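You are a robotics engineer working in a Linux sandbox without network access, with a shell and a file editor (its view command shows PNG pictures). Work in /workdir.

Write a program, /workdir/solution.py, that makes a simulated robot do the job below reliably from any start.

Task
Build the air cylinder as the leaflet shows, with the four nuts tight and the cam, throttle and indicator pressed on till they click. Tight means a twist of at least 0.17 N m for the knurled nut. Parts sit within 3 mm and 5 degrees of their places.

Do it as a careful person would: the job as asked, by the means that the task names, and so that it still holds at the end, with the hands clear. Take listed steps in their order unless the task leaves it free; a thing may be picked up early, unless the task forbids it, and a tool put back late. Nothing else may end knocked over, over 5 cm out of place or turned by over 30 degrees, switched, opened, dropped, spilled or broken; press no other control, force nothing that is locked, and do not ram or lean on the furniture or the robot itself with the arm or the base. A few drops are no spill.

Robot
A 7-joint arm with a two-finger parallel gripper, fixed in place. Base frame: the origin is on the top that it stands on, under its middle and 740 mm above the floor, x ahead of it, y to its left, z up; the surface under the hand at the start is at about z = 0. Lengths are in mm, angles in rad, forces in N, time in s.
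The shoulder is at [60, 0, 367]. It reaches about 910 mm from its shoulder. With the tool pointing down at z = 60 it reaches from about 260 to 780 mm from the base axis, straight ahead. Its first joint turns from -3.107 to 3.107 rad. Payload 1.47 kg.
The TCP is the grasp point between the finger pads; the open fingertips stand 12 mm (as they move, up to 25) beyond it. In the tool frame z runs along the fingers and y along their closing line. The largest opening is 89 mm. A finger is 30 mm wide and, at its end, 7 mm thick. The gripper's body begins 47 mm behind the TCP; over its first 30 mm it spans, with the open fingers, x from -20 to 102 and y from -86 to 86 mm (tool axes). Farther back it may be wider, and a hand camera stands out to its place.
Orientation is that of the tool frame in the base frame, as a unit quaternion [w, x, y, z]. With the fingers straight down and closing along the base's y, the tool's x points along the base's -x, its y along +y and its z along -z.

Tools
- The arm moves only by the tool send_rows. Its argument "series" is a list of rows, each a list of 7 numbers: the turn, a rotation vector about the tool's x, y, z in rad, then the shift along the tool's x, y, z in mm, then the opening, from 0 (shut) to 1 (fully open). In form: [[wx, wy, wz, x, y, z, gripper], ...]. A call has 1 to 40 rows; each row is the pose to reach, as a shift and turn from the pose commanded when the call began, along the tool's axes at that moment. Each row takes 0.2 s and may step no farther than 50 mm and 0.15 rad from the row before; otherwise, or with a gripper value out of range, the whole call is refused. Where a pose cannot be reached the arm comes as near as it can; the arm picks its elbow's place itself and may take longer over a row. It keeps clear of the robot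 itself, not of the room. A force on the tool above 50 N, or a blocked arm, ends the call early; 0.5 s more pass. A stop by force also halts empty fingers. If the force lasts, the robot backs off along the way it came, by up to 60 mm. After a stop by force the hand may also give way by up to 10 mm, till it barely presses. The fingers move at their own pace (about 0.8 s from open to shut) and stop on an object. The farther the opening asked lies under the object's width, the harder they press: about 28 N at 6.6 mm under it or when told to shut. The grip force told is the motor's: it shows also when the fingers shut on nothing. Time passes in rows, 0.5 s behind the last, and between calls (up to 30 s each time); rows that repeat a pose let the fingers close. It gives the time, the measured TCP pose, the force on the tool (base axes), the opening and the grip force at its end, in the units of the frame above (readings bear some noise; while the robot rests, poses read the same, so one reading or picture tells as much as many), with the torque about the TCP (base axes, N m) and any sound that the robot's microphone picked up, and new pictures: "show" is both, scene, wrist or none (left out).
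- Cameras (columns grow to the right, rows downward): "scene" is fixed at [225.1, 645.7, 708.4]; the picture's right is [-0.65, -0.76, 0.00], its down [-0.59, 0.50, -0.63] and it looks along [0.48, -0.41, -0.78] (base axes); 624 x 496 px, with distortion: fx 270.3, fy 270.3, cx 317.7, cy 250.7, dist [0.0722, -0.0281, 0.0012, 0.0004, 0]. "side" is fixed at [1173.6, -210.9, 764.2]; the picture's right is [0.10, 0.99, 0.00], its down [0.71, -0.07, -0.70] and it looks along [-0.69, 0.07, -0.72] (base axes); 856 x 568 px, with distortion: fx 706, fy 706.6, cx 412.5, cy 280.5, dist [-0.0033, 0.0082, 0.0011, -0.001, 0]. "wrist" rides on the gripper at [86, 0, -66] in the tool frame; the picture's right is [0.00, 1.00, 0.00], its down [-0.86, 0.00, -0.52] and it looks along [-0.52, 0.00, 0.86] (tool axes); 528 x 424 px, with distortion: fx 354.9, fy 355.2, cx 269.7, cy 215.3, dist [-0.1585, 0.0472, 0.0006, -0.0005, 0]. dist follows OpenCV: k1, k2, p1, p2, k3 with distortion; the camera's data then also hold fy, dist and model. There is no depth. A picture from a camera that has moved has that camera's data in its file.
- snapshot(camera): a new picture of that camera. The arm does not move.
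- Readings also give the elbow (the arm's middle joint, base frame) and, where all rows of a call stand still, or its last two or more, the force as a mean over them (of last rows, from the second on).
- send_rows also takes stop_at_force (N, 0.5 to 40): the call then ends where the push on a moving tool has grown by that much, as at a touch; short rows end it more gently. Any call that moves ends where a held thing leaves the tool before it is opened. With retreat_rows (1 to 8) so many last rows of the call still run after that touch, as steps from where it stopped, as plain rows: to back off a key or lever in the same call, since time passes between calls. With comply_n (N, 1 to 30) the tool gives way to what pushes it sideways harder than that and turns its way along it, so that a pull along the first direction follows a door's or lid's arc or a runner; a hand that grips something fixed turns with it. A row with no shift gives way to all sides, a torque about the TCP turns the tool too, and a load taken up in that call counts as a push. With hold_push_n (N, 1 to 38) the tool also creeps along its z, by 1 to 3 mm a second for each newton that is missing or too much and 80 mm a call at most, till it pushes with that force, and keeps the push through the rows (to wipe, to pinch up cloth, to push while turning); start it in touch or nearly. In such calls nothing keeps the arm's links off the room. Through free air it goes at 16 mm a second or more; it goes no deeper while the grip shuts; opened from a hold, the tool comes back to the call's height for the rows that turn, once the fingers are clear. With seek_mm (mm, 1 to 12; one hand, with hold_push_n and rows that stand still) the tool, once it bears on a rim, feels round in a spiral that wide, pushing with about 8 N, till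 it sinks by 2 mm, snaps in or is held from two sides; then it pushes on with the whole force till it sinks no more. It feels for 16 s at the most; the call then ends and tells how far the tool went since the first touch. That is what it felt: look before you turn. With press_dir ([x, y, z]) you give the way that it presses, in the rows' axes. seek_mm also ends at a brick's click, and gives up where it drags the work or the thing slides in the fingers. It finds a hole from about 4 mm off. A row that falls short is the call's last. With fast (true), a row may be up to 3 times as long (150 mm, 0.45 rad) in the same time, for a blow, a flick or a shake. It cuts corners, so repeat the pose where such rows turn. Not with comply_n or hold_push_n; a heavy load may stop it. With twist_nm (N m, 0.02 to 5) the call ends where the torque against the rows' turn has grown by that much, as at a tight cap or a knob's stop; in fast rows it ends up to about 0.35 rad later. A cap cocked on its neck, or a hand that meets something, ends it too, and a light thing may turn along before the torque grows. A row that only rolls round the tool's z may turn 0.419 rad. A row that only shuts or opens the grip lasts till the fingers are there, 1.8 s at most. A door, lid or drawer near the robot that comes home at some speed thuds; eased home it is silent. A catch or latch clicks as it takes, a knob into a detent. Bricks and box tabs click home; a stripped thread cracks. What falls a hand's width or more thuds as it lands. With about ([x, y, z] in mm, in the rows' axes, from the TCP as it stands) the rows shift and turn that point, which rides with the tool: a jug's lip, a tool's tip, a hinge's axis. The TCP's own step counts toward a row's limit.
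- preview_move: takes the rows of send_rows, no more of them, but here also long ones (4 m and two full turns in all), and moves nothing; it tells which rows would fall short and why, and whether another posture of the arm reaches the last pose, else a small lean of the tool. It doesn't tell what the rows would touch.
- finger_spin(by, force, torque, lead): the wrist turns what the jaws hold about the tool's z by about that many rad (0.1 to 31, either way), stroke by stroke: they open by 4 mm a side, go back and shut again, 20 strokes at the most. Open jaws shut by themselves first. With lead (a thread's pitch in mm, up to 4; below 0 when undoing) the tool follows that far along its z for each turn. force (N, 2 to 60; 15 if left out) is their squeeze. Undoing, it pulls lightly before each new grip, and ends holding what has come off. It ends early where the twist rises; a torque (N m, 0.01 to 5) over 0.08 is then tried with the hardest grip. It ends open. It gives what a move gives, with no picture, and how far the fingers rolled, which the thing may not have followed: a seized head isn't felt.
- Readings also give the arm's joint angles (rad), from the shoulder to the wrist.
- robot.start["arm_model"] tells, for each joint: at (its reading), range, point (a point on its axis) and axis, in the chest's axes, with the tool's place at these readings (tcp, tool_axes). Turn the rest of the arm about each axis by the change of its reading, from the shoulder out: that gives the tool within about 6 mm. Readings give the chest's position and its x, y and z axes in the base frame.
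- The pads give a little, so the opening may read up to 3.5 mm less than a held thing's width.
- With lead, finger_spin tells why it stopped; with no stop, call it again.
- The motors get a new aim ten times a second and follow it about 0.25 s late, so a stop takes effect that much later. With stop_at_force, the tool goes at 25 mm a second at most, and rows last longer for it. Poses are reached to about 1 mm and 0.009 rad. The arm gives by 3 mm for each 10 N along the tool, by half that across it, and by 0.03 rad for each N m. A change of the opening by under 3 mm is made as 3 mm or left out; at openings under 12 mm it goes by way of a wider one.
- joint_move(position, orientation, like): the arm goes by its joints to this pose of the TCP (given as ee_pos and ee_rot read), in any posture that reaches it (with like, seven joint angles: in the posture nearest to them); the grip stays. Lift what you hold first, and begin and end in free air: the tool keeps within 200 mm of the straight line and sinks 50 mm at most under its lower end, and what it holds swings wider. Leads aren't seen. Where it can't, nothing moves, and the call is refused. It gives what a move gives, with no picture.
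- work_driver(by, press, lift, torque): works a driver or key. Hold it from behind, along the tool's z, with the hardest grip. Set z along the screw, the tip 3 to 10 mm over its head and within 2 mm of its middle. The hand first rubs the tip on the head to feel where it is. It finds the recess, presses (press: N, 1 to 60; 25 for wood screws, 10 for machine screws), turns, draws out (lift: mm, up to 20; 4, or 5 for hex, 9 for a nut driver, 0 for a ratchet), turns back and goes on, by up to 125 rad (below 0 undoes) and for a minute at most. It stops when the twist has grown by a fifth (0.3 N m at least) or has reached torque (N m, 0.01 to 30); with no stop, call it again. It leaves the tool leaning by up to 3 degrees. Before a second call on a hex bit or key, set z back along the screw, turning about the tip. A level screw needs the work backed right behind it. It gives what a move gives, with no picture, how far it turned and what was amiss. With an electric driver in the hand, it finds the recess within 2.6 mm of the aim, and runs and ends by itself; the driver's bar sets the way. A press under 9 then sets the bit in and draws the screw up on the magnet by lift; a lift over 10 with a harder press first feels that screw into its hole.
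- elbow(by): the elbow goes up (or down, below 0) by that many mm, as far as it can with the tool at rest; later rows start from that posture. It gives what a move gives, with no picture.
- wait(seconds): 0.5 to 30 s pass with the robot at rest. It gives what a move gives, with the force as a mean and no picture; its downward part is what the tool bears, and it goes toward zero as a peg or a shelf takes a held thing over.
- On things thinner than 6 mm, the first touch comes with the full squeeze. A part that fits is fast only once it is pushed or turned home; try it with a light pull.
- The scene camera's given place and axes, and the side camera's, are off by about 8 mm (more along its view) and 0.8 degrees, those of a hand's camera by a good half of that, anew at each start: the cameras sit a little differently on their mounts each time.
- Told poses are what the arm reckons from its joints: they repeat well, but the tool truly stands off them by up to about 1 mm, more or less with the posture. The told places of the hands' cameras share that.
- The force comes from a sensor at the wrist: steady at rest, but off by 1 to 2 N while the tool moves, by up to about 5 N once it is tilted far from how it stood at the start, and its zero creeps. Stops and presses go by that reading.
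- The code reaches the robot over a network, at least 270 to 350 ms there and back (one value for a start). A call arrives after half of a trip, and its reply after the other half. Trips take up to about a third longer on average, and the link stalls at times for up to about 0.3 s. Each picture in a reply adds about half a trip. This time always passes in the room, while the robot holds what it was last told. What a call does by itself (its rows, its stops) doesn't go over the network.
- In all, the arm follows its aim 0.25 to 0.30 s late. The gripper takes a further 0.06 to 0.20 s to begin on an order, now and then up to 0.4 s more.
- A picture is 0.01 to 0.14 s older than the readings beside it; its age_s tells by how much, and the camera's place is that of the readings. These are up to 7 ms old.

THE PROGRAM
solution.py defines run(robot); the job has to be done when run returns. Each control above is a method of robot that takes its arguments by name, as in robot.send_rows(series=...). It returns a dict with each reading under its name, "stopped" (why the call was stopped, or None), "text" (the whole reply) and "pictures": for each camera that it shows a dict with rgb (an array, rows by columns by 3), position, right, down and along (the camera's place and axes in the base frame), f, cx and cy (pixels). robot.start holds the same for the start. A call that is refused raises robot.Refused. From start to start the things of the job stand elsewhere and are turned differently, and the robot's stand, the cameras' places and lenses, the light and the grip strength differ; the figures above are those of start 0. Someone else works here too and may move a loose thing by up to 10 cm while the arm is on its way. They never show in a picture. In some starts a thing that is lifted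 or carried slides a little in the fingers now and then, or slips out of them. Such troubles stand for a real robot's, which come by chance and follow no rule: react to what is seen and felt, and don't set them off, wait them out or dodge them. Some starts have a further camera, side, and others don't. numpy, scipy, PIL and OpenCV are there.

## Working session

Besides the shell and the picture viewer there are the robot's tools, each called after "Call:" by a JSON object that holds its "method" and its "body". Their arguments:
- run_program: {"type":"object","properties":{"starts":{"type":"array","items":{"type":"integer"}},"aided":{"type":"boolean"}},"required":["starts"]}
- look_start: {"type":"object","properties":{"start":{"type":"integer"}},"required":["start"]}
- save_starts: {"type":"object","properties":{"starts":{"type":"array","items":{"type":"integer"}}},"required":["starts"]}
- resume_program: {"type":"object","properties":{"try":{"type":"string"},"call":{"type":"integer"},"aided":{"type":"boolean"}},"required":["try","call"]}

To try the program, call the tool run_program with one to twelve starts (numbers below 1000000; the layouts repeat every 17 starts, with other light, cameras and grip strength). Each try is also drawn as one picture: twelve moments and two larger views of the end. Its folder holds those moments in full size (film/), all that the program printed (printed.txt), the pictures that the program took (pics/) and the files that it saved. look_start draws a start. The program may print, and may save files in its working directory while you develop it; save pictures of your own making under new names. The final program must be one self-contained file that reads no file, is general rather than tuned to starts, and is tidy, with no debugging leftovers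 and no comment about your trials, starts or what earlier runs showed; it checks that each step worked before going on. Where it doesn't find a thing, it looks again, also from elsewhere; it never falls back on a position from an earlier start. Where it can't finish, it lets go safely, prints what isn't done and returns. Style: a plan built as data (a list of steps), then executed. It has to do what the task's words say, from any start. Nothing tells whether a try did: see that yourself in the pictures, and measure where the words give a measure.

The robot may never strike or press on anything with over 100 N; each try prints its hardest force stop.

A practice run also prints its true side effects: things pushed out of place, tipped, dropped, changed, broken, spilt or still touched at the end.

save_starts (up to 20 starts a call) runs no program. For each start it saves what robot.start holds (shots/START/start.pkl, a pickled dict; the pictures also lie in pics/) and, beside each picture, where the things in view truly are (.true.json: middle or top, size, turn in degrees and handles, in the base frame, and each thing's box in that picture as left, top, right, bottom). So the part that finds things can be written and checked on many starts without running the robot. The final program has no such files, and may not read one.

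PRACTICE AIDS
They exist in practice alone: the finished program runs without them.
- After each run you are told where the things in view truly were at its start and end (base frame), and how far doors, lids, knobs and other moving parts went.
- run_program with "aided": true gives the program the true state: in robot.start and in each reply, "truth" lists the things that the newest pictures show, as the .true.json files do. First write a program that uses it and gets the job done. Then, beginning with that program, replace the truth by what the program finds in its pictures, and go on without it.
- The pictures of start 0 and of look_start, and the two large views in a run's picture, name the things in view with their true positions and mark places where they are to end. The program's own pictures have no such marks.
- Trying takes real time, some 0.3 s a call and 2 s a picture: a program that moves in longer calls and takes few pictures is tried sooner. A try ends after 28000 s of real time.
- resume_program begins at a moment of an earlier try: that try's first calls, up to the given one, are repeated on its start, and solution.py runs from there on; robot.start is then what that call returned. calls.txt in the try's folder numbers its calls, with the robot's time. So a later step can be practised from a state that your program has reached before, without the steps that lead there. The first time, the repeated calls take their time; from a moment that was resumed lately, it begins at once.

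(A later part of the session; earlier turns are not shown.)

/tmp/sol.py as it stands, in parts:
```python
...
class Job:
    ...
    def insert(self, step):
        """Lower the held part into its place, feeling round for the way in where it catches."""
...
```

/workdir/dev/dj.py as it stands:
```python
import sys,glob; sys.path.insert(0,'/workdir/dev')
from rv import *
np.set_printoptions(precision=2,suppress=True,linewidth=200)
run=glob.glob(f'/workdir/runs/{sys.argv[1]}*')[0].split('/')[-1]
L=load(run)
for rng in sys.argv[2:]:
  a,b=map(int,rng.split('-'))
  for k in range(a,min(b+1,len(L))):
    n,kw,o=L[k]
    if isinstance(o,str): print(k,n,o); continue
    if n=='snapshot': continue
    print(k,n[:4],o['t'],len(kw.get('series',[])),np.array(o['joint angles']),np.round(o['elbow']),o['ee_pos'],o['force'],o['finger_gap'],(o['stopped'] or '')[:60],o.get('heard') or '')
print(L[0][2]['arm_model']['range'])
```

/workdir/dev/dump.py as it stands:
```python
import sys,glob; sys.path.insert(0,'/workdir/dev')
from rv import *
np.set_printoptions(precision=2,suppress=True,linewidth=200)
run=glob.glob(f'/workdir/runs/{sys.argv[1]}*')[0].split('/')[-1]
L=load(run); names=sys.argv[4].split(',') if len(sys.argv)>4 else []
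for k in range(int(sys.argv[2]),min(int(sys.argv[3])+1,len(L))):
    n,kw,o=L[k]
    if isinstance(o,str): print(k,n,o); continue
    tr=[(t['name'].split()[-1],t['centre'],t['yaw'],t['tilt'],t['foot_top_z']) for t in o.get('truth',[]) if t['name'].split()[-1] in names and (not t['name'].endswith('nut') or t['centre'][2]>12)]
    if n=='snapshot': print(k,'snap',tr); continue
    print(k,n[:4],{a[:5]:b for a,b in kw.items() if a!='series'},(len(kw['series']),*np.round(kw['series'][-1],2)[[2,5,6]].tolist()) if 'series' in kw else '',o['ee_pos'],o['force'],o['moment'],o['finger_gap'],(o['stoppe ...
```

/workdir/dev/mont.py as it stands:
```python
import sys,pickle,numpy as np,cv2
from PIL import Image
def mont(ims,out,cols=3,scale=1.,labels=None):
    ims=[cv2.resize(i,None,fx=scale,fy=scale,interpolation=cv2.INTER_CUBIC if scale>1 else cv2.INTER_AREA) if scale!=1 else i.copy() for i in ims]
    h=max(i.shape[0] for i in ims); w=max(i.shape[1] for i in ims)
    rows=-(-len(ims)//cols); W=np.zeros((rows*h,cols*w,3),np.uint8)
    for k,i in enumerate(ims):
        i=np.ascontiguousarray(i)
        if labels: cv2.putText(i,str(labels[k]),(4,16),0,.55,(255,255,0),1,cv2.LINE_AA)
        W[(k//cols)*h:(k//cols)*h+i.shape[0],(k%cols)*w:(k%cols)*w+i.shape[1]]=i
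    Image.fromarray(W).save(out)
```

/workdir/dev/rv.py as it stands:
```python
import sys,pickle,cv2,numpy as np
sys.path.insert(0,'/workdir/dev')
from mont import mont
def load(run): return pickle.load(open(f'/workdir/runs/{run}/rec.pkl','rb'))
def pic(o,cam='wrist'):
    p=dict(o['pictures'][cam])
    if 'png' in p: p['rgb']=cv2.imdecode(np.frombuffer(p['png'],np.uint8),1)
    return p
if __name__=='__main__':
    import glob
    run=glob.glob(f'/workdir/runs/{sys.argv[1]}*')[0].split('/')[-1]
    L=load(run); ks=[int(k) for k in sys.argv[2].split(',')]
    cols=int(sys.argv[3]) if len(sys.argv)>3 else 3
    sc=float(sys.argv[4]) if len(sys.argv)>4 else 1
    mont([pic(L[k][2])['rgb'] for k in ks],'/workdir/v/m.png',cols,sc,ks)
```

```bash
cd /workdir && ls runs | grep ^023; for s in 172 177 180; do echo == $s; grep -E "DROP|TROUBLE|examined|DONE|spot|not taken" runs/023_start$s/notes.txt | cut -c1-260 | awk 'length>0' | grep -vE "DONE .* None" | head -90; done
```

```text
023_start170
023_start172
023_start174
023_start177
023_start180
023_start182
023_start185
023_start186
== 172
[32 t=76 rt=83 cpu=17] spot barrel [-0.11 -0.41  0.  ] 0.64 0.4742468415937804
[36 t=93 rt=91 cpu=18] spot barrel [-0.28  0.04 -0.  ] 0.44 0.9513047275903483
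[42 t=104 rt=101 cpu=18] DROP barrel [ 457.4 -201.3  212.8] 11 16
[42 t=104 rt=101 cpu=18] TROUBLE the barrel slipped out
[57 t=127 rt=122 cpu=21] examined barrel [ 519.76 -110.41   23.5 ] (np.float64(1.111424730665826), np.float64(0.8995599275174735), 0.7237296062967051, 1) [(array([ 519.9 , -109.85,   23.5 ]), 1.5707963267948966, (np.float64(1.1400912052498147), np.float64(0.90
[59 t=137 rt=128 cpu=22] spot barrel [ 0.09  0.15 -0.  ] 0.78 0.938579836719195
[62 t=146 rt=133 cpu=22] spot barrel [ 0.55 -0.22  0.  ] 0.66 0.48292682926829267
[73 t=169 rt=151 cpu=22] spot barrel [0.06 0.4  0.  ] 0.63 0.8214659077709374
[76 t=176 rt=155 cpu=23] spot barrel [-0.22 -0.6  -0.  ] 0.55 0.932355058799328
[90 t=202 rt=177 cpu=23] spot piston [-0.58  0.35 -0.  ] 0.8 0.9400578751550227
[93 t=208 rt=181 cpu=23] spot piston [-0.   -0.11 -0.  ] 0.7 0.9499751119960179
[99 t=220 rt=192 cpu=23] DROP piston [ 480.  -213.7  257.5] 13 18
[99 t=220 rt=192 cpu=23] TROUBLE the piston slipped out
[108 t=235 rt=206 cpu=27] examined piston [ 613.99 -254.26   12.74] (np.float64(0.8862054277734243), np.float64(0.8632946001367054), 0.3458216552734375, 1) []
[116 t=256 rt=225 cpu=32] examined piston [ 520.38 -197.33   12.74] (np.float64(0.9076211730965767), np.float64(0.8892773892773893), 0.33668756763837493, 1) []
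[122 t=272 rt=242 cpu=36] examined piston [ 528.98 -190.41   12.74] (np.float64(0.8150624016595659), np.float64(0.7640449438202247), 0.4020349156786824, 1) []
[134 t=302 rt=270 cpu=42] examined piston [ 608.63 -265.62   12.74] (np.float64(0.7481575486619506), np.float64(0.6947960618846695), 0.4067229735545623, 1) []
[142 t=318 rt=286 cpu=46] examined piston [ 516.07 -212.82   12.74] (np.float64(0.7897034823624532), np.float64(0.7670299727520435), 0.34534701922081956, 1) []
[172 t=416 rt=364 cpu=60] examined piston [ 575.98 -231.94   64.  ] (np.float64(0.879291336317256), np.float64(0.8026960784313726), 0.35319051577176663, 1) []
[180 t=438 rt=379 cpu=64] examined piston [ 575.83 -234.91   64.  ] (np.float64(0.9963722152794089), np.float64(0.8651488616462347), 0.4624467072663484, 1) []
[186 t=457 rt=391 cpu=66] examined piston [ 513.14 -172.77   41.33] (np.float64(0.7237009179726719), np.float64(0.7859116022099447), 0.3755786315254543, 1) []
[192 t=473 rt=403 cpu=69] examined piston [ 497.3  -192.29  111.83] (np.float64(0.46596664918382225), np.float64(0.5297619047619048), 0.3724094888438349, 1) []
[219 t=556 rt=459 cpu=83] TROUBLE the piston is nowhere to be seen
[228 t=575 rt=472 cpu=86] examined piston [ 533.22 -185.39   19.44] (np.float64(0.6919008670147717), np.float64(0.7757774140752864), 0.3322469058789705, 1) []
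[236 t=594 rt=486 cpu=90] examined piston [ 520.49 -197.24   12.74] (np.float64(0.9009613801741171), np.float64(0.8839080459770114), 0.33410666839421144, 1) []
[246 t=617 rt=503 cpu=95] examined piston [ 613.75 -254.8    12.74] (np.float64(0.873992330957828), np.float64(0.8582781456953642), 0.3314283705249275, 1) []
[254 t=636 rt=520 cpu=99] examined piston [ 609.11 -263.11   12.74] (np.float64(0.7863339575927616), np.float64(0.7300435413642961), 0.4125808324569311, 1) []
[262 t=655 rt=534 cpu=104] examined piston [ 565.31 -218.45   64.  ] (np.float64(0.7348338611245415), np.float64(0.6279411764705882), 0.41378536930790655, 1) []
[270 t=678 rt=549 cpu=108] examined piston [ 559.73 -224.65   64.  ] (np.float64(0.8152952888816372), np.float64(0.7372654155495979), 0.3560597466640785, 1) []
[300 t=769 rt=616 cpu=123] examined piston [ 615.74 -219.51   12.74] (np.float64(0.7364103207664786), np.float64(0.6304023845007451), 0.512015872531467, 1) []
[308 t=793 rt=632 cpu=127] examined piston [ 489.8  -194.81  127.03] (np.float64(0.46790045239564804), np.float64(0.5067237163814181), 0.4223534720284598, 1) []
[311 t=805 rt=639 cpu=128] TROUBLE the camera did not get to its viewpoint
[311 t=805 rt=639 cpu=128] DONE set in: piston the camera did not get to its viewpoint
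== 177
[32 t=82 rt=74 cpu=17] spot barrel [ 0.14  0.43 -0.  ] 0.53 0.8030233623453963
[35 t=89 rt=78 cpu=18] spot barrel [ 0.26 -0.36  0.  ] 0.54 0.8383507354622362
[41 t=100 rt=84 cpu=18] DROP barrel [ 394.  -336.4  212. ] 3 8
[41 t=100 rt=84 cpu=18] TROUBLE the barrel slipped out
[54 t=125 rt=106 cpu=22] examined barrel [ 425.2  -359.59   35.  ] (np.float64(0.9385492848886042), np.float64(0.7671279109011138), 0.5428427479749808, 1) [(array([ 425.15, -360.  ,   35.  ]), 0.0, (np.float64(1.0444609404598855), np.float64(0.7650879908400832
[56 t=130 rt=110 cpu=23] spot barrel [-0.19 -0.03 -0.  ] 0.57 0.7565891472868217
[59 t=138 rt=114 cpu=23] spot barrel [ 0.41 -0.05 -0.  ] 0.58 None
[73 t=163 rt=137 cpu=23] spot piston [-0.12 -0.25 -0.  ] 0.62 0.904275092936803
[76 t=170 rt=141 cpu=23] spot piston [0.01 0.35 0.  ] 0.58 0.9217491369390104
[82 t=181 rt=149 cpu=23] DROP piston [ 354.8 -301.1  257. ] 9 13
[82 t=181 rt=149 cpu=23] TROUBLE the piston slipped out
[97 t=205 rt=170 cpu=27] examined piston [ 517.23 -346.3    12.74] (np.float64(0.9460768387936785), np.float64(0.8081100651701666), 0.5759335472470238, 1) [(array([ 517.46, -346.46,   12.74]), 1.715658654710426, (np.float64(1.035049158517716), np.float64(0.855
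[99 t=210 rt=174 cpu=27] spot piston [ 0.39  0.69 -0.  ] 0.47 0.898886827458256
[102 t=219 rt=179 cpu=27] spot piston [ 0.9  0.6 -0. ] 0.3 None
[102 t=219 rt=179 cpu=27] not taken  25.7
[111 t=233 rt=191 cpu=29] examined piston [ 517.01 -346.82   12.74] (np.float64(0.8864480621561767), np.float64(0.8222849083215797), 0.4283263076691938, 1) [(array([ 517.43, -346.82,   12.74]), 1.715658654710426, (np.float64(1.0205353406841648), np.float64(0.8
[113 t=238 rt=194 cpu=29] spot piston [ 1.02  0.34 -0.  ] 0.47 0.9243821468092954
[116 t=247 rt=201 cpu=29] spot piston [-0.22  0.04 -0.  ] 0.23 None
[116 t=247 rt=201 cpu=29] not taken  25.7
[125 t=261 rt=213 cpu=31] examined piston [ 517.64 -346.19   12.74] (np.float64(0.8864892760523334), np.float64(0.8151260504201681), 0.44272645126433063, 1) [(array([ 517.61, -346.61,   12.74]), 1.715658654710426, (np.float64(1.0354170320871399), np.float64(0.
[127 t=266 rt=216 cpu=32] spot piston [-0.23 -0.01 -0.  ] 0.45 0.8898534997287032
[130 t=276 rt=222 cpu=32] spot piston [ 0.17  0.37 -0.  ] 0.29 None
[130 t=276 rt=222 cpu=32] not taken  25.7
[137 t=287 rt=232 cpu=34] examined piston [ 448.26 -331.34   64.  ] (np.float64(0.8152692103676747), np.float64(0.7414545454545455), 0.3476293298262584, 1) []
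[141 t=298 rt=241 cpu=35] examined piston [ 436.24 -298.2    20.51] (np.float64(0.7136777872279071), np.float64(0.7943478260869565), 0.33865992228190106, 1) []
[147 t=309 rt=251 cpu=37] examined piston [ 517.49 -346.74   12.74] (np.float64(0.8875084085365627), np.float64(0.8162692847124825), 0.44247824764816013, 1) [(array([ 517.58, -346.53,   12.74]), 1.715658654710426, (np.float64(1.0270909829678179), np.float64(0.
[149 t=314 rt=255 cpu=37] spot piston [ 0.8   0.06 -0.  ] 0.43 0.9003724394785847
[152 t=324 rt=260 cpu=37] spot piston [ 1.46  0.06 -0.  ] 0.32 None
[152 t=324 rt=260 cpu=37] not taken  25.7
[159 t=335 rt=271 cpu=39] examined piston [ 441.48 -326.57   20.28] (np.float64(0.5831025601937568), np.float64(0.5826255763164281), 0.5009539677546575, 1) []
[165 t=349 rt=283 cpu=40] examined piston [ 517.33 -346.83   12.74] (np.float64(0.875475976853885), np.float64(0.8108484005563282), 0.4292551525951137, 1) [(array([ 517.36, -346.55,   12.74]), 1.715658654710426, (np.float64(1.026527488084081), np.float64(0.839
[167 t=352 rt=285 cpu=41] spot piston [ 0.51  0.76 -0.  ] 0.43 0.8851761846901579
[170 t=361 rt=292 cpu=41] spot piston [0.22 0.39 0.  ] 0.32 None
[170 t=361 rt=292 cpu=41] not taken  26.0
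[179 t=374 rt=305 cpu=42] examined piston [ 516.86 -347.96   12.74] (np.float64(0.8601603222715403), np.float64(0.8133704735376045), 0.3935796974678717, 1) [(array([ 517.63, -346.69,   12.74]), 1.715658654710426, (np.float64(1.0192927247799315), np.float64(0.8
[181 t=378 rt=308 cpu=43] spot piston [ 0.43  0.78 -0.  ] 0.43 0.900092936802974
[184 t=388 rt=315 cpu=43] spot piston [ 0.32 -0.22 -0.  ] 0.32 None
[184 t=388 rt=315 cpu=43] not taken  63.9
[193 t=402 rt=327 cpu=44] examined piston [ 517.02 -348.01   12.74] (np.float64(0.8648361323899846), np.float64(0.819971870604782), 0.38972852357040494, 1) [(array([ 517.51, -346.77,   12.74]), 1.715658654710426, (np.float64(1.0344610187631067), np.float64(0.8
[195 t=406 rt=330 cpu=45] spot piston [ 0.46  0.26 -0.  ] 0.47 0.9039888682745826
[198 t=416 rt=335 cpu=45] spot piston [ 0.06 -0.11 -0.  ] 0.43 None
[207 t=439 rt=353 cpu=45] TROUBLE the piston cannot be taken up rightly
[215 t=456 rt=365 cpu=46] spot piston [-0.06 -0.57 -0.  ] 0.7 0.9066543438077634
[218 t=463 rt=370 cpu=46] spot piston [-0.08  0.22 -0.  ] 0.62 0.9201149425287356
[232 t=491 rt=395 cpu=47] spot sleeve [-0.7  0.1  0. ] 0.89 0.889937106918239
[235 t=500 rt=400 cpu=47] spot sleeve [ 0.69 -0.06 -0.  ] 0.72 0.9149201596806387
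[241 t=511 rt=406 cpu=47] DROP sleeve [ 367.8 -206.8  159.7] 3 8
[241 t=511 rt=406 cpu=47] TROUBLE the sleeve slipped out
[250 t=524 rt=418 cpu=50] examined sleeve [ 367.04 -167.45   10.  ] (np.float64(1.11192697228145), np.float64(0.7931769722814499), 0.8375, 1) [(array([ 367.46, -167.34,   10.  ]), 0.0, (np.float64(1.2565970098928343), np.float64(0.8486472190978551), 0.81589958
[252 t=530 rt=420 cpu=51] spot sleeve [-0.1  -0.09 -0.  ] 0.86 0.8856548856548857
[255 t=539 rt=424 cpu=51] spot sleeve [0.4  0.18 0.  ] 0.69 0.8926342072409488
[269 t=567 rt=448 cpu=51] spot spring [-0.17  1.6  -0.  ] 0.44 0.9229031347077097
[272 t=576 rt=452 cpu=52] spot spring [ 0.25  0.03 -0.  ] 0.51 0.9342682544656847
[278 t=587 rt=459 cpu=52] DROP spring [ 354.6 -302.5  233.7] 9 14
[278 t=587 rt=459 cpu=52] TROUBLE the spring slipped out
[295 t=613 rt=480 cpu=57] examined spring [ 233.89 -301.42   17.6 ] (np.float64(0.8488246921383298), np.float64(0.7105606258148631), 0.5765281326469334, 1) [(array([ 233.84, -300.76,   17.6 ]), 1.5707963267948966, (np.float64(0.8768760050337263), np.float64(0.
[297 t=622 rt=485 cpu=57] spot spring [0.38 0.33 0.  ] 0.51 0.6630732099758648
[300 t=632 rt=490 cpu=57] spot spring [1.83 0.12 0.  ] 0.51 0.6968442430870176
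[313 t=665 rt=510 cpu=58] spot spring [-0.19  1.74  0.  ] 0.57 0.9216833890746934
[316 t=673 rt=516 cpu=58] spot spring [ 0.03  0.47 -0.  ] 0.42 0.8576842105263158
[331 t=706 rt=540 cpu=59] spot cap [ 0.71 -1.23 -0.  ] 0.92 0.9512508017960231
[334 t=716 rt=545 cpu=59] spot cap [ 0.29  0.3  -0.  ] 0.47 0.9497833622183709
[347 t=746 rt=567 cpu=60] spot cap [-0.67 -1.21 -0.  ] 0.84 0.962566037735849
[350 t=754 rt=571 cpu=60] spot cap [ 0.32 -0.61 -0.  ] 0.58 0.7888682190433425
[365 t=788 rt=600 cpu=61] spot nut [-0.68  0.17 -0.  ] 0.68 0.8481404958677686
[368 t=798 rt=605 cpu=61] spot nut [ 0.23 -0.24 -0.  ] 0.63 0.7688246097337006
[374 t=810 rt=612 cpu=61] DROP nut [ 392.9 -284.8  205. ] 8 13
[374 t=810 rt=612 cpu=61] TROUBLE the nut slipped out
[383 t=825 rt=630 cpu=68] examined nut [ 447.26 -208.41    8.5 ] (np.float64(0.930842844577957), np.float64(0.7521367521367521), 0.6574121848824098, 1) [(array([ 446.99, -208.26,    8.5 ]), 3.141592653589793, (np.float64(1.0594260026236957), np.float64(0.80586
[385 t=842 rt=646 cpu=74] spot nut [-0.52  0.13  0.  ] 0.59 0.9184782608695652
[388 t=852 rt=651 cpu=75] spot nut [ 0.68 -1.06 -0.  ] 0.72 0.5015285020679734
[399 t=875 rt=671 cpu=76] spot nut [ 0.43 -1.63 -0.  ] 0.34 0.36381909547738694
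[404 t=885 rt=679 cpu=78] examined nut [ 425.43 -170.53   10.9 ] (np.float64(1.0603497985369026), np.float64(0.8807854137447405), 0.6591287695843241, 1) [(array([ 425.34, -170.46,   10.9 ]), 1.5707963267948966, (np.float64(1.0693451396230047), np.float64(0.832
[408 t=897 rt=687 cpu=79] spot nut [ 0.01 -0.49 -0.  ] 0.62 0.8690958164642375
[411 t=907 rt=694 cpu=80] spot nut [ 0.44 -0.11 -0.  ] 0.71 0.4704728271532274
[422 t=926 rt=710 cpu=80] spot nut [ 0.55  3.64 -0.  ] 0.65 0.856544502617801
[425 t=935 rt=715 cpu=80] spot nut [ 0.41 -0.04 -0.  ] 0.69 0.7834764446507311
[449 t=986 rt=774 cpu=81] spot nut [-0.28  0.22 -0.  ] 0.75 0.885480572597137
[452 t=995 rt=779 cpu=81] spot nut [ 0.53  0.05 -0.  ] 0.74 0.7296577167452347
[458 t=1007 rt=788 cpu=82] DROP nut [ 353.6 -261.8  201.8] 10 15
[458 t=1007 rt=788 cpu=82] TROUBLE the nut slipped out
[473 t=1030 rt=814 cpu=91] examined nut [ 421.17 -227.52   10.9 ] (np.float64(0.7223168867571642), np.float64(0.6524590163934426), 0.4397157407274433, 1) [(array([ 419.19, -229.15,    8.5 ]), 3.141592653589793, (np.float64(0.9610014171839292), np.float64(0.787
[477 t=1050 rt=826 cpu=95] spot nut [-0.12 -0.16  0.  ] 0.7 0.7513631406761178
[480 t=1060 rt=831 cpu=95] spot nut [-0.34 -0.65 -0.  ] 0.68 0.503320587643389
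[491 t=1083 rt=854 cpu=97] spot nut [ 1.54 -1.89 -0.  ] 0.66 0.8982118294360385
[494 t=1092 rt=860 cpu=97] spot nut [ 0.41 -0.36 -0.  ] 0.82 0.4295229522952295
[496 t=1097 rt=863 cpu=97] not taken  47.6
[503 t=1108 rt=875 cpu=100] examined nut [ 473.05 -265.86   10.4 ] (np.float64(0.9655700378064914), np.float64(0.8668683812405447), 0.4974033131318934, 1) [(array([ 472.99, -265.79,   10.4 ]), 0.8203047484373351, (np.float64(1.097952320597406), np.float64(0.87
[507 t=1122 rt=884 cpu=101] spot nut [-0.18 -0.47 -0.  ] 0.57 0.7563739376770539
[510 t=1131 rt=891 cpu=101] spot nut [ 0.28 -0.44 -0.  ] 0.45 0.548141592920354
== 180
[32 t=80 rt=80 cpu=16] spot barrel [ 0.11 -0.33 -0.  ] 0.78 0.6948658109684948
[35 t=88 rt=85 cpu=16] spot barrel [-0.66 -0.16 -0.  ] 0.59 0.9379549629226478
[46 t=104 rt=98 cpu=16] spot barrel [ 0.31 -0.05 -0.  ] 0.69 0.7992906869827926
[49 t=111 rt=102 cpu=16] spot barrel [-0.28 -0.25  0.  ] 0.6 0.9179733056887391
[63 t=138 rt=128 cpu=17] spot piston [-0.31 -0.07 -0.  ] 0.74 0.9230068337129841
[66 t=144 rt=131 cpu=17] spot piston [-0.02  0.06 -0.  ] 0.72 0.9368124118476728
[80 t=172 rt=158 cpu=17] spot sleeve [ 0.77 -0.5  -0.  ] 0.95 0.9121900826446281
[83 t=181 rt=163 cpu=18] spot sleeve [-0.47 -0.06 -0.  ] 0.77 0.9226993865030675
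[89 t=191 rt=170 cpu=18] DROP sleeve [ 419.2 -387.1  122.7] 5 10
[89 t=191 rt=170 cpu=18] TROUBLE the sleeve slipped out
[98 t=204 rt=185 cpu=20] examined sleeve [ 464.52 -434.69   10.  ] (np.float64(1.1394804501315192), np.float64(0.8996499416569428), 0.7796610169491526, 1) [(array([ 464.02, -435.17,   10.  ]), 1.5707963267948966, (np.float64(1.2610754037480199), np.float64(0.8
[100 t=211 rt=190 cpu=22] spot sleeve [ 0.36  0.34 -0.  ] 0.98 0.8729433272394881
[103 t=220 rt=196 cpu=22] spot sleeve [-0.29 -0.16 -0.  ] 0.76 0.9408602150537635
[114 t=240 rt=212 cpu=24] spot sleeve [-1.59  0.75 -0.  ] 0.69 0.868663594470046
[117 t=249 rt=218 cpu=24] spot sleeve [-0.05 -0.34 -0.  ] 0.71 0.8669936526255049
[128 t=270 rt=237 cpu=24] spot sleeve [-0.43  0.44 -0.  ] 0.34 0.5825491873396065
[131 t=279 rt=243 cpu=25] spot sleeve [ 0.06  0.14 -0.  ] 0.2 0.5995859213250517
[145 t=307 rt=271 cpu=25] spot spring [ 0.67  0.39 -0.  ] 0.52 0.7542652724270776
[148 t=315 rt=277 cpu=25] spot spring [-0.4  -0.41 -0.  ] 0.36 0.8748102034618889
[154 t=325 rt=287 cpu=25] DROP spring [ 462.2 -304.1  120.7] 4 9
[154 t=325 rt=287 cpu=25] TROUBLE the spring slipped out
[165 t=341 rt=304 cpu=28] examined spring [ 538.54 -229.75   17.6 ] (np.float64(0.839105170611225), np.float64(0.7027534418022529), 0.5727034576179445, 1) [(array([ 540.7 , -230.67,   17.6 ]), 1.5707963267948966, (np.float64(0.9206711639116831), np.float64(0.6
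[167 t=347 rt=307 cpu=28] spot spring [-0.02  0.51 -0.  ] 0.59 0.7454993367443623
[170 t=356 rt=312 cpu=28] spot spring [-0.28  0.94 -0.  ] 0.57 0.6691385404393929
[183 t=382 rt=334 cpu=29] spot spring [ 0.45  1.01 -0.  ] 0.67 0.8196438828259621
[186 t=390 rt=338 cpu=29] spot spring [-1.05  0.44  0.  ] 0.6 0.9379905198539125
[201 t=422 rt=371 cpu=30] spot cap [ 0.03 -0.79 -0.  ] 0.92 0.9694454578620941
[204 t=431 rt=376 cpu=30] spot cap [ 0.36 -0.15 -0.  ] 0.76 0.9142924649038178
[210 t=442 rt=382 cpu=30] DROP cap [ 621.8 -384.    48.7] 1 6
[210 t=442 rt=382 cpu=30] TROUBLE the cap slipped out
[221 t=458 rt=395 cpu=32] examined cap [ 699.1  -386.09   17.5 ] (np.float64(1.3272279488066414), np.float64(0.9512279488066413), 0.952, 1) [(array([ 699.18, -386.12,   17.5 ]), 0.0, (np.float64(1.437588751652759), np.float64(0.9622019724685114), 0.95077355836
[223 t=462 rt=397 cpu=33] spot cap [ 0.21 -0.11 -0.  ] 0.95 0.9768141592920354
[226 t=471 rt=401 cpu=33] spot cap [-0.09 -0.09 -0.  ] 0.84 0.8936526255049048
[237 t=488 rt=412 cpu=33] spot cap [ 0.21  0.21 -0.  ] 0.97 0.9791440533416034
[240 t=497 rt=416 cpu=34] spot cap [-0.05  0.07 -0.  ] 0.79 0.8383039283397167
[254 t=528 rt=437 cpu=34] spot nut [ 0.03  0.37 -0.  ] 0.87 0.8699186991869918
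[257 t=537 rt=442 cpu=35] spot nut [-0.49  0.25 -0.  ] 0.78 0.8552231237322515
[263 t=548 rt=449 cpu=35] DROP nut [ 361.7 -257.1  200.4] 8 13
[263 t=548 rt=449 cpu=35] TROUBLE the nut slipped out
[278 t=570 rt=468 cpu=40] examined nut [ 415.51 -176.17   10.4 ] (np.float64(1.0587582734153358), np.float64(0.83451536643026), 0.7484858139701511, 1) [(array([ 415.16, -176.24,   10.4 ]), 0.8203047484373349, (np.float64(1.2300698176723888), np.float64(0.88871
[280 t=575 rt=472 cpu=41] spot nut [-0.12 -0.33 -0.  ] 0.8 0.8705882352941177
[283 t=584 rt=476 cpu=41] spot nut [-0.2   0.11 -0.  ] 0.5 0.8855024711696869
[297 t=617 rt=503 cpu=41] spot nut [-0.48  1.15 -0.  ] 0.9 0.8624229979466119
[300 t=626 rt=508 cpu=41] spot nut [ 0.15  0.26 -0.  ] 0.75 0.8932089165370658
[323 t=671 rt=553 cpu=42] spot nut [-0.31 -0.54 -0.  ] 0.82 0.8785425101214575
[326 t=680 rt=557 cpu=42] spot nut [-0.24  0.39 -0.  ] 0.88 0.8761267061550347
[332 t=691 rt=565 cpu=42] DROP nut [ 330.9 -279.8  209.1] 10 15
[332 t=691 rt=565 cpu=42] TROUBLE the nut slipped out
[341 t=708 rt=583 cpu=50] examined nut [ 338.45 -238.02  124.74] (np.float64(0.7101162948662049), np.float64(0.758043758043758), 0.40414507364489366, 1) []
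[345 t=722 rt=598 cpu=54] examined nut [ 300.24 -366.05  108.58] (np.float64(0.5330952605840489), np.float64(0.4802342606149341), 0.5057219999382295, 1) [(array([ 293.82, -346.19,  108.3 ]), 0.8203047484373349, (np.float64(0.4989373864866778), np.float64(0.442
[347 t=730 rt=603 cpu=54] spot nut [0.87 0.41 0.  ] 0.5 0.4640453418349274
[350 t=736 rt=606 cpu=54] spot nut [-0.38  0.06 -0.  ] 0.31 0.29845814977973567
[350 t=736 rt=606 cpu=54] not taken  38.0
[357 t=748 rt=617 cpu=58] examined nut [ 312.71 -328.59   38.95] (np.float64(0.6997704661572494), np.float64(0.710128055878929), 0.4792848205566406, 1) [(array([ 313.13, -328.14,   38.25]), 1.5707963267948966, (np.float64(0.5708338946207134), np.float64(0.5761
[357 t=748 rt=618 cpu=58] TROUBLE there is no way to take the nut
[374 t=778 rt=641 cpu=62] examined nut [ 282.81 -262.04   18.26] (np.float64(0.4600844010031332), np.float64(0.5440729483282675), 0.33202290534973145, 1) []
[386 t=806 rt=663 cpu=66] examined nut [ 544.64 -185.73    8.5 ] (np.float64(0.8107697448421348), np.float64(0.704225352112676), 0.4130887854589175, 1) [(array([ 545.07, -185.25,    8.5 ]), 0.0, (np.float64(0.7171058118409411), np.float64(0.5338183175821476), 
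[388 t=810 rt=666 cpu=67] spot nut [0.34 0.59 0.  ] 0.25 0.519811320754717
[391 t=819 rt=673 cpu=67] spot nut [ 0.59 -0.07 -0.  ] 0.25 0.046766881412550705
[391 t=819 rt=673 cpu=67] not taken  38.8
[404 t=845 rt=695 cpu=70] examined nut [ 545.86 -187.28   10.4 ] (np.float64(0.5890424430445805), np.float64(0.4432773109243697), 0.5915302642404217, 1) []
[412 t=862 rt=708 cpu=72] examined nut [ 544.71 -192.44    8.5 ] (np.float64(0.5642855922046207), np.float64(0.43705463182897863), 0.4544619207512842, 1) [(array([ 546.31, -187.19,   10.4 ]), 0.8203047484373349, (np.float64(0.5721749168032593), np.float64(0.43
[414 t=868 rt=711 cpu=72] spot nut [ 0.06 -0.86 -0.  ] 0.41 0.3585253456221198
[417 t=877 rt=718 cpu=72] spot nut [ 0.08  0.6  -0.  ] 0.2 0.4079951787866613
[417 t=877 rt=718 cpu=72] not taken  38.4
[434 t=914 rt=747 cpu=75] examined nut [ 544.57 -186.77    8.5 ] (np.float64(0.6453704429483245), np.float64(0.5092592592592593), 0.47222236737813034, 1) []
[470 t=1004 rt=809 cpu=84] examined nut [ 536.65 -181.97    8.5 ] (np.float64(0.5584195225296361), np.float64(0.425414364640884), 0.4660103157775043, 1) []
[498 t=1097 rt=879 cpu=91] TROUBLE the nut is nowhere to be seen
[498 t=1097 rt=879 cpu=91] DONE screw on: nut the nut is nowhere to be seen
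[504 t=1108 rt=887 cpu=92] spot nut [-0.24 -0.22 -0.  ] 0.88 0.858433734939759
[507 t=1118 rt=892 cpu=92] spot nut [-0.41 -0.37 -0.  ] 0.8 0.8683510638297872
[513 t=1128 rt=901 cpu=92] DROP nut [ 404.4 -167.6   80.7] 6 11
[513 t=1128 rt=901 cpu=92] TROUBLE the nut slipped out
[524 t=1149 rt=919 cpu=96] examined nut [403.96 -99.13  10.4 ] (np.float64(1.008349327176635), np.float64(0.8399122807017544), 0.6368740929497613, 1) [(array([403.74, -99.89,  10.4 ]), 0.8203047484373349, (np.float64(1.2758354358630424), np.float64(0.897887837
[526 t=1154 rt=923 cpu=97] spot nut [-0.62 -0.17 -0.  ] 0.89 0.9175027870680045
[529 t=1164 rt=929 cpu=97] spot nut [-0.04 -0.1  -0.  ] 0.64 0.8893756845564075
[542 t=1196 rt=952 cpu=98] spot nut [-0.57  0.27 -0.  ] 0.89 0.8611955420466059
[545 t=1205 rt=958 cpu=98] spot nut [-0.6  -0.11 -0.  ] 0.78 0.9065992549228313
[569 t=1255 rt=1008 cpu=100] spot nut [-0.19 -0.39 -0.  ] 0.83 0.8458989229494615
[572 t=1265 rt=1014 cpu=100] spot nut [-0.44  0.07 -0.  ] 0.75 0.874934725848564
[578 t=1275 rt=1022 cpu=100] DROP nut [428.2 -89.7  56.2] 8 12
[578 t=1275 rt=1022 cpu=100] TROUBLE the nut slipped out
[587 t=1290 rt=1033 cpu=103] examined nut [357.1  -83.88   8.5 ] (np.float64(1.0309399050270183), np.float64(0.7131979695431472), 0.9354838709677419, 1) [(array([357.15, -84.16,   8.5 ]), 3.141592653589793, (np.float64(1.17814412381296), np.float64(0.804023841
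[589 t=1318 rt=1063 cpu=121] spot nut [-0.23  0.17 -0.  ] 0.75 0.9533954727030626
[592 t=1328 rt=1068 cpu=122] spot nut [-0.32 -0.32 -0.  ] 0.64 0.7523809523809524
[604 t=1358 rt=1096 cpu=125] spot nut [ 1.43  2.81 -0.  ] 0.74 0.9033112582781457
[607 t=1368 rt=1101 cpu=125] spot nut [ 0.08 -0.49 -0.  ] 0.87 0.6769835421272414
[609 t=1372 rt=1105 cpu=125] not taken  48.4
[616 t=1385 rt=1116 cpu=127] examined nut [420.85 -75.82  10.9 ] (np.float64(1.1129337696836092), np.float64(0.9280359820089955), 0.6697955753492273, 1) [(array([420.35, -75.46,  10.9 ]), 1.5707963267948966, (np.float64(1.167817880016837), np.float64(0.8837908
[618 t=1401 rt=1135 cpu=139] spot nut [-0.09  0.12 -0.  ] 0.78 0.8710359408033826
```

```bash
cd /workdir && python dev/dump.py 023_start172 100 109 piston,sleeve | cut -c1-250; python dev/dump.py 023_start172 308 311 piston | cut -c1-400; python dev/dj.py 023_start172 305-311
```

```text
100 send {} (2, 0.0, 0.0, 0.09) [480.1, -213.7, 257.7] [0.3, 0.3, -0.2] [-0.04, 0.03, -0.02] 8.0  
101 send {} (2, 0.0, -20.0, 0.09) [479.9, -213.6, 278.1] [0.3, 0.3, -0.1] [-0.04, 0.04, -0.02] 8.0  
102 send {} (8, -0.83, 39.55, 1.0) [589.7, -186.4, 238.8] [0.8, 0.1, -0.1] [0.0, 0.11, -0.02] 88.3  
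103 snap [('piston', [614.0, -258.0, 22.0], -141.0, 88, [-3.0, 47.0]), ('sleeve', [609.0, -215.0, 10.0], 23.0, 0, [0.0, 20.0])]
104 snap [('piston', [614.0, -258.0, 22.0], -141.0, 88, [-3.0, 47.0]), ('sleeve', [609.0, -215.0, 10.0], 23.0, 0, [0.0, 20.0])]
105 send {} (8, 0.85, 56.65, 1.0) [642.3, -281.2, 169.5] [0.4, 0.2, 0.0] [-0.04, 0.05, -0.01] 88.3  
106 snap [('piston', [614.0, -258.0, 22.0], -141.0, 88, [-3.0, 47.0]), ('sleeve', [609.0, -215.0, 10.0], 23.0, 0, [0.0, 20.0])]
107 send {} (14, -1.79, -2.37, 1.0) [618.5, -246.3, 171.5] [0.0, 0.0, 0.0] [0.0, 0.0, -0.02] 88.3  
108 snap [('piston', [614.0, -258.0, 22.0], -141.0, 88, [-3.0, 47.0]), ('sleeve', [609.0, -215.0, 10.0], 23.0, 0, [0.0, 20.0])]
109 send {} (13, 1.47, -115.36, 1.0) [479.9, -214.4, 282.0] [0.2, 0.7, 0.2] [-0.1, 0.03, -0.05] 88.3  
308 snap [('piston', [614.0, -258.0, 22.0], -141.0, 88, [-3.0, 47.0])]
309 send {} (15, -1.84, -7.41, 1.0) [559.6, -290.0, 292.6] [0.5, 1.3, -0.6] [-0.18, 0.04, -0.01] 88.3  
310 snap [('piston', [614.0, -258.0, 22.0], -141.0, 88, [-3.0, 47.0])]
311 send {} (19, 0.34, -27.77, 1.0) [204.5, -225.5, 316.2] [-0.3, 0.3, -0.7] [-0.01, -0.08, -0.06] 88.3 stopped in row 19: the arm was 
305 send 787.4 27 [ 1.96 -0.12 -2.44  2.12 -0.09  0.94  1.49] [119. -56. 653.] [477.2, -230.6, 266.7] [0.0, 1.0, -0.5] 88.3  
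307 send 792.6 15 [ 1.55  0.04 -2.    2.29  0.15  0.68 -0.43] [108. -11. 661.] [498.5, -196.8, 270.6] [0.3, 1.4, -0.4] 88.3  
309 send 798.6 15 [ 1.78 -0.68 -2.02  1.59 -0.63  1.28 -1.86] [ 149. -188.  580.] [559.6, -290.0, 292.6] [0.5, 1.3, -0.6] 88.3  
311 send 804.9 19 [-0.04 -0.81 -0.94  2.46 -0.31  1.46 -2.05] [-133.  -34.  591.] [204.5, -225.5, 316.2] [-0.3, 0.3, -0.7] 88.3 stopped in row 19: the arm was blocked (forearm on something 
[[-3.05433, 3.05433], [-2.02458, 2.05949], [-3.05433, 3.05433], [-0.05236, 3.15905], [-3.05433, 3.05433], [-1.65806, 3.10669], [-3.05433, 3.05433]]
```

```bash
cd /workdir && python dev/rv.py 023_start172 103,104,106,108 2 1.3; python - <<'E'
import sys; sys.path.insert(0,'dev')
from rv import load
L=load('023_start172')
print(L[311][2]['text'][:900])
E
cat dev/t20.py
```

```text
t: 804.9
ee_pos: [204.5, -225.5, 316.2]
ee_rot: [-0.116, 0.757, 0.626, 0.145]
force: [-0.3, 0.3, -0.7]
moment: [-0.01, -0.08, -0.06]
finger_gap: 88.3
grasp_force: 0.0
joint angles: [-0.045, -0.812, -0.942, 2.463, -0.309, 1.456, -2.049]
elbow: [-133.0, -33.8, 591.1]
joints allow a turn about the tool's z of: [5.76, -1.92]
the forearm leant on something, up to 51 N
chest position: [-0.0, 0.1, 366.9]
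chest axes: [[1.0, 0.0, -0.0001], [0.0, 1.0, -0.0001], [0.0001, 0.0001, 1.0]]
hardest press of base, trunk or arm so far: 50 N
stops so far: 1
stopped in row 19: the arm was blocked (forearm on something outside); the commanded pose is now the measured one
exec(open('/workdir/dev/data.py').read())
for run in sys.argv[1:]:
    run=glob.glob(f'/workdir/runs/{run}*')[0].split('/')[-1]
    L=load(run); kin=Kinematics(L[0][2]); V=list(views(run,7,False)); ol=find_outline(V); lf=find_leaflet(V,ol); W=inverse(wall_behind(lf,ol))
    print(run,'wall at',inverse(W)[:2,3],math.degrees(heading(inverse(W)[:3,1])),'shoulder',apply(W,kin.points[1])[1])
    R=[]
    for k,(n,kw,o) in enumerate(L):
        if isinstance(o,dict) and 'joint angles' in o:
            q=np.array(o['joint angles']); T,P,A=kin.forward(q)
            R.append((apply(W,P[3])[1],k,n,o['t'],q,np.array(o['ee_pos']),apply(W,P[5])[1],apply(W,apply(T,EMPTY_HAND))[:,1].max(),o['stopped']))
    for r in sorted(R,key=lambda r:-r[0])[:5]: print('  elbow',round(r[0]),*r[1:])
    for r in sorted(R,key=lambda r:-max(r[6],r[7]))[:2]: print('  hand',round(r[0]),*r[1:])
```

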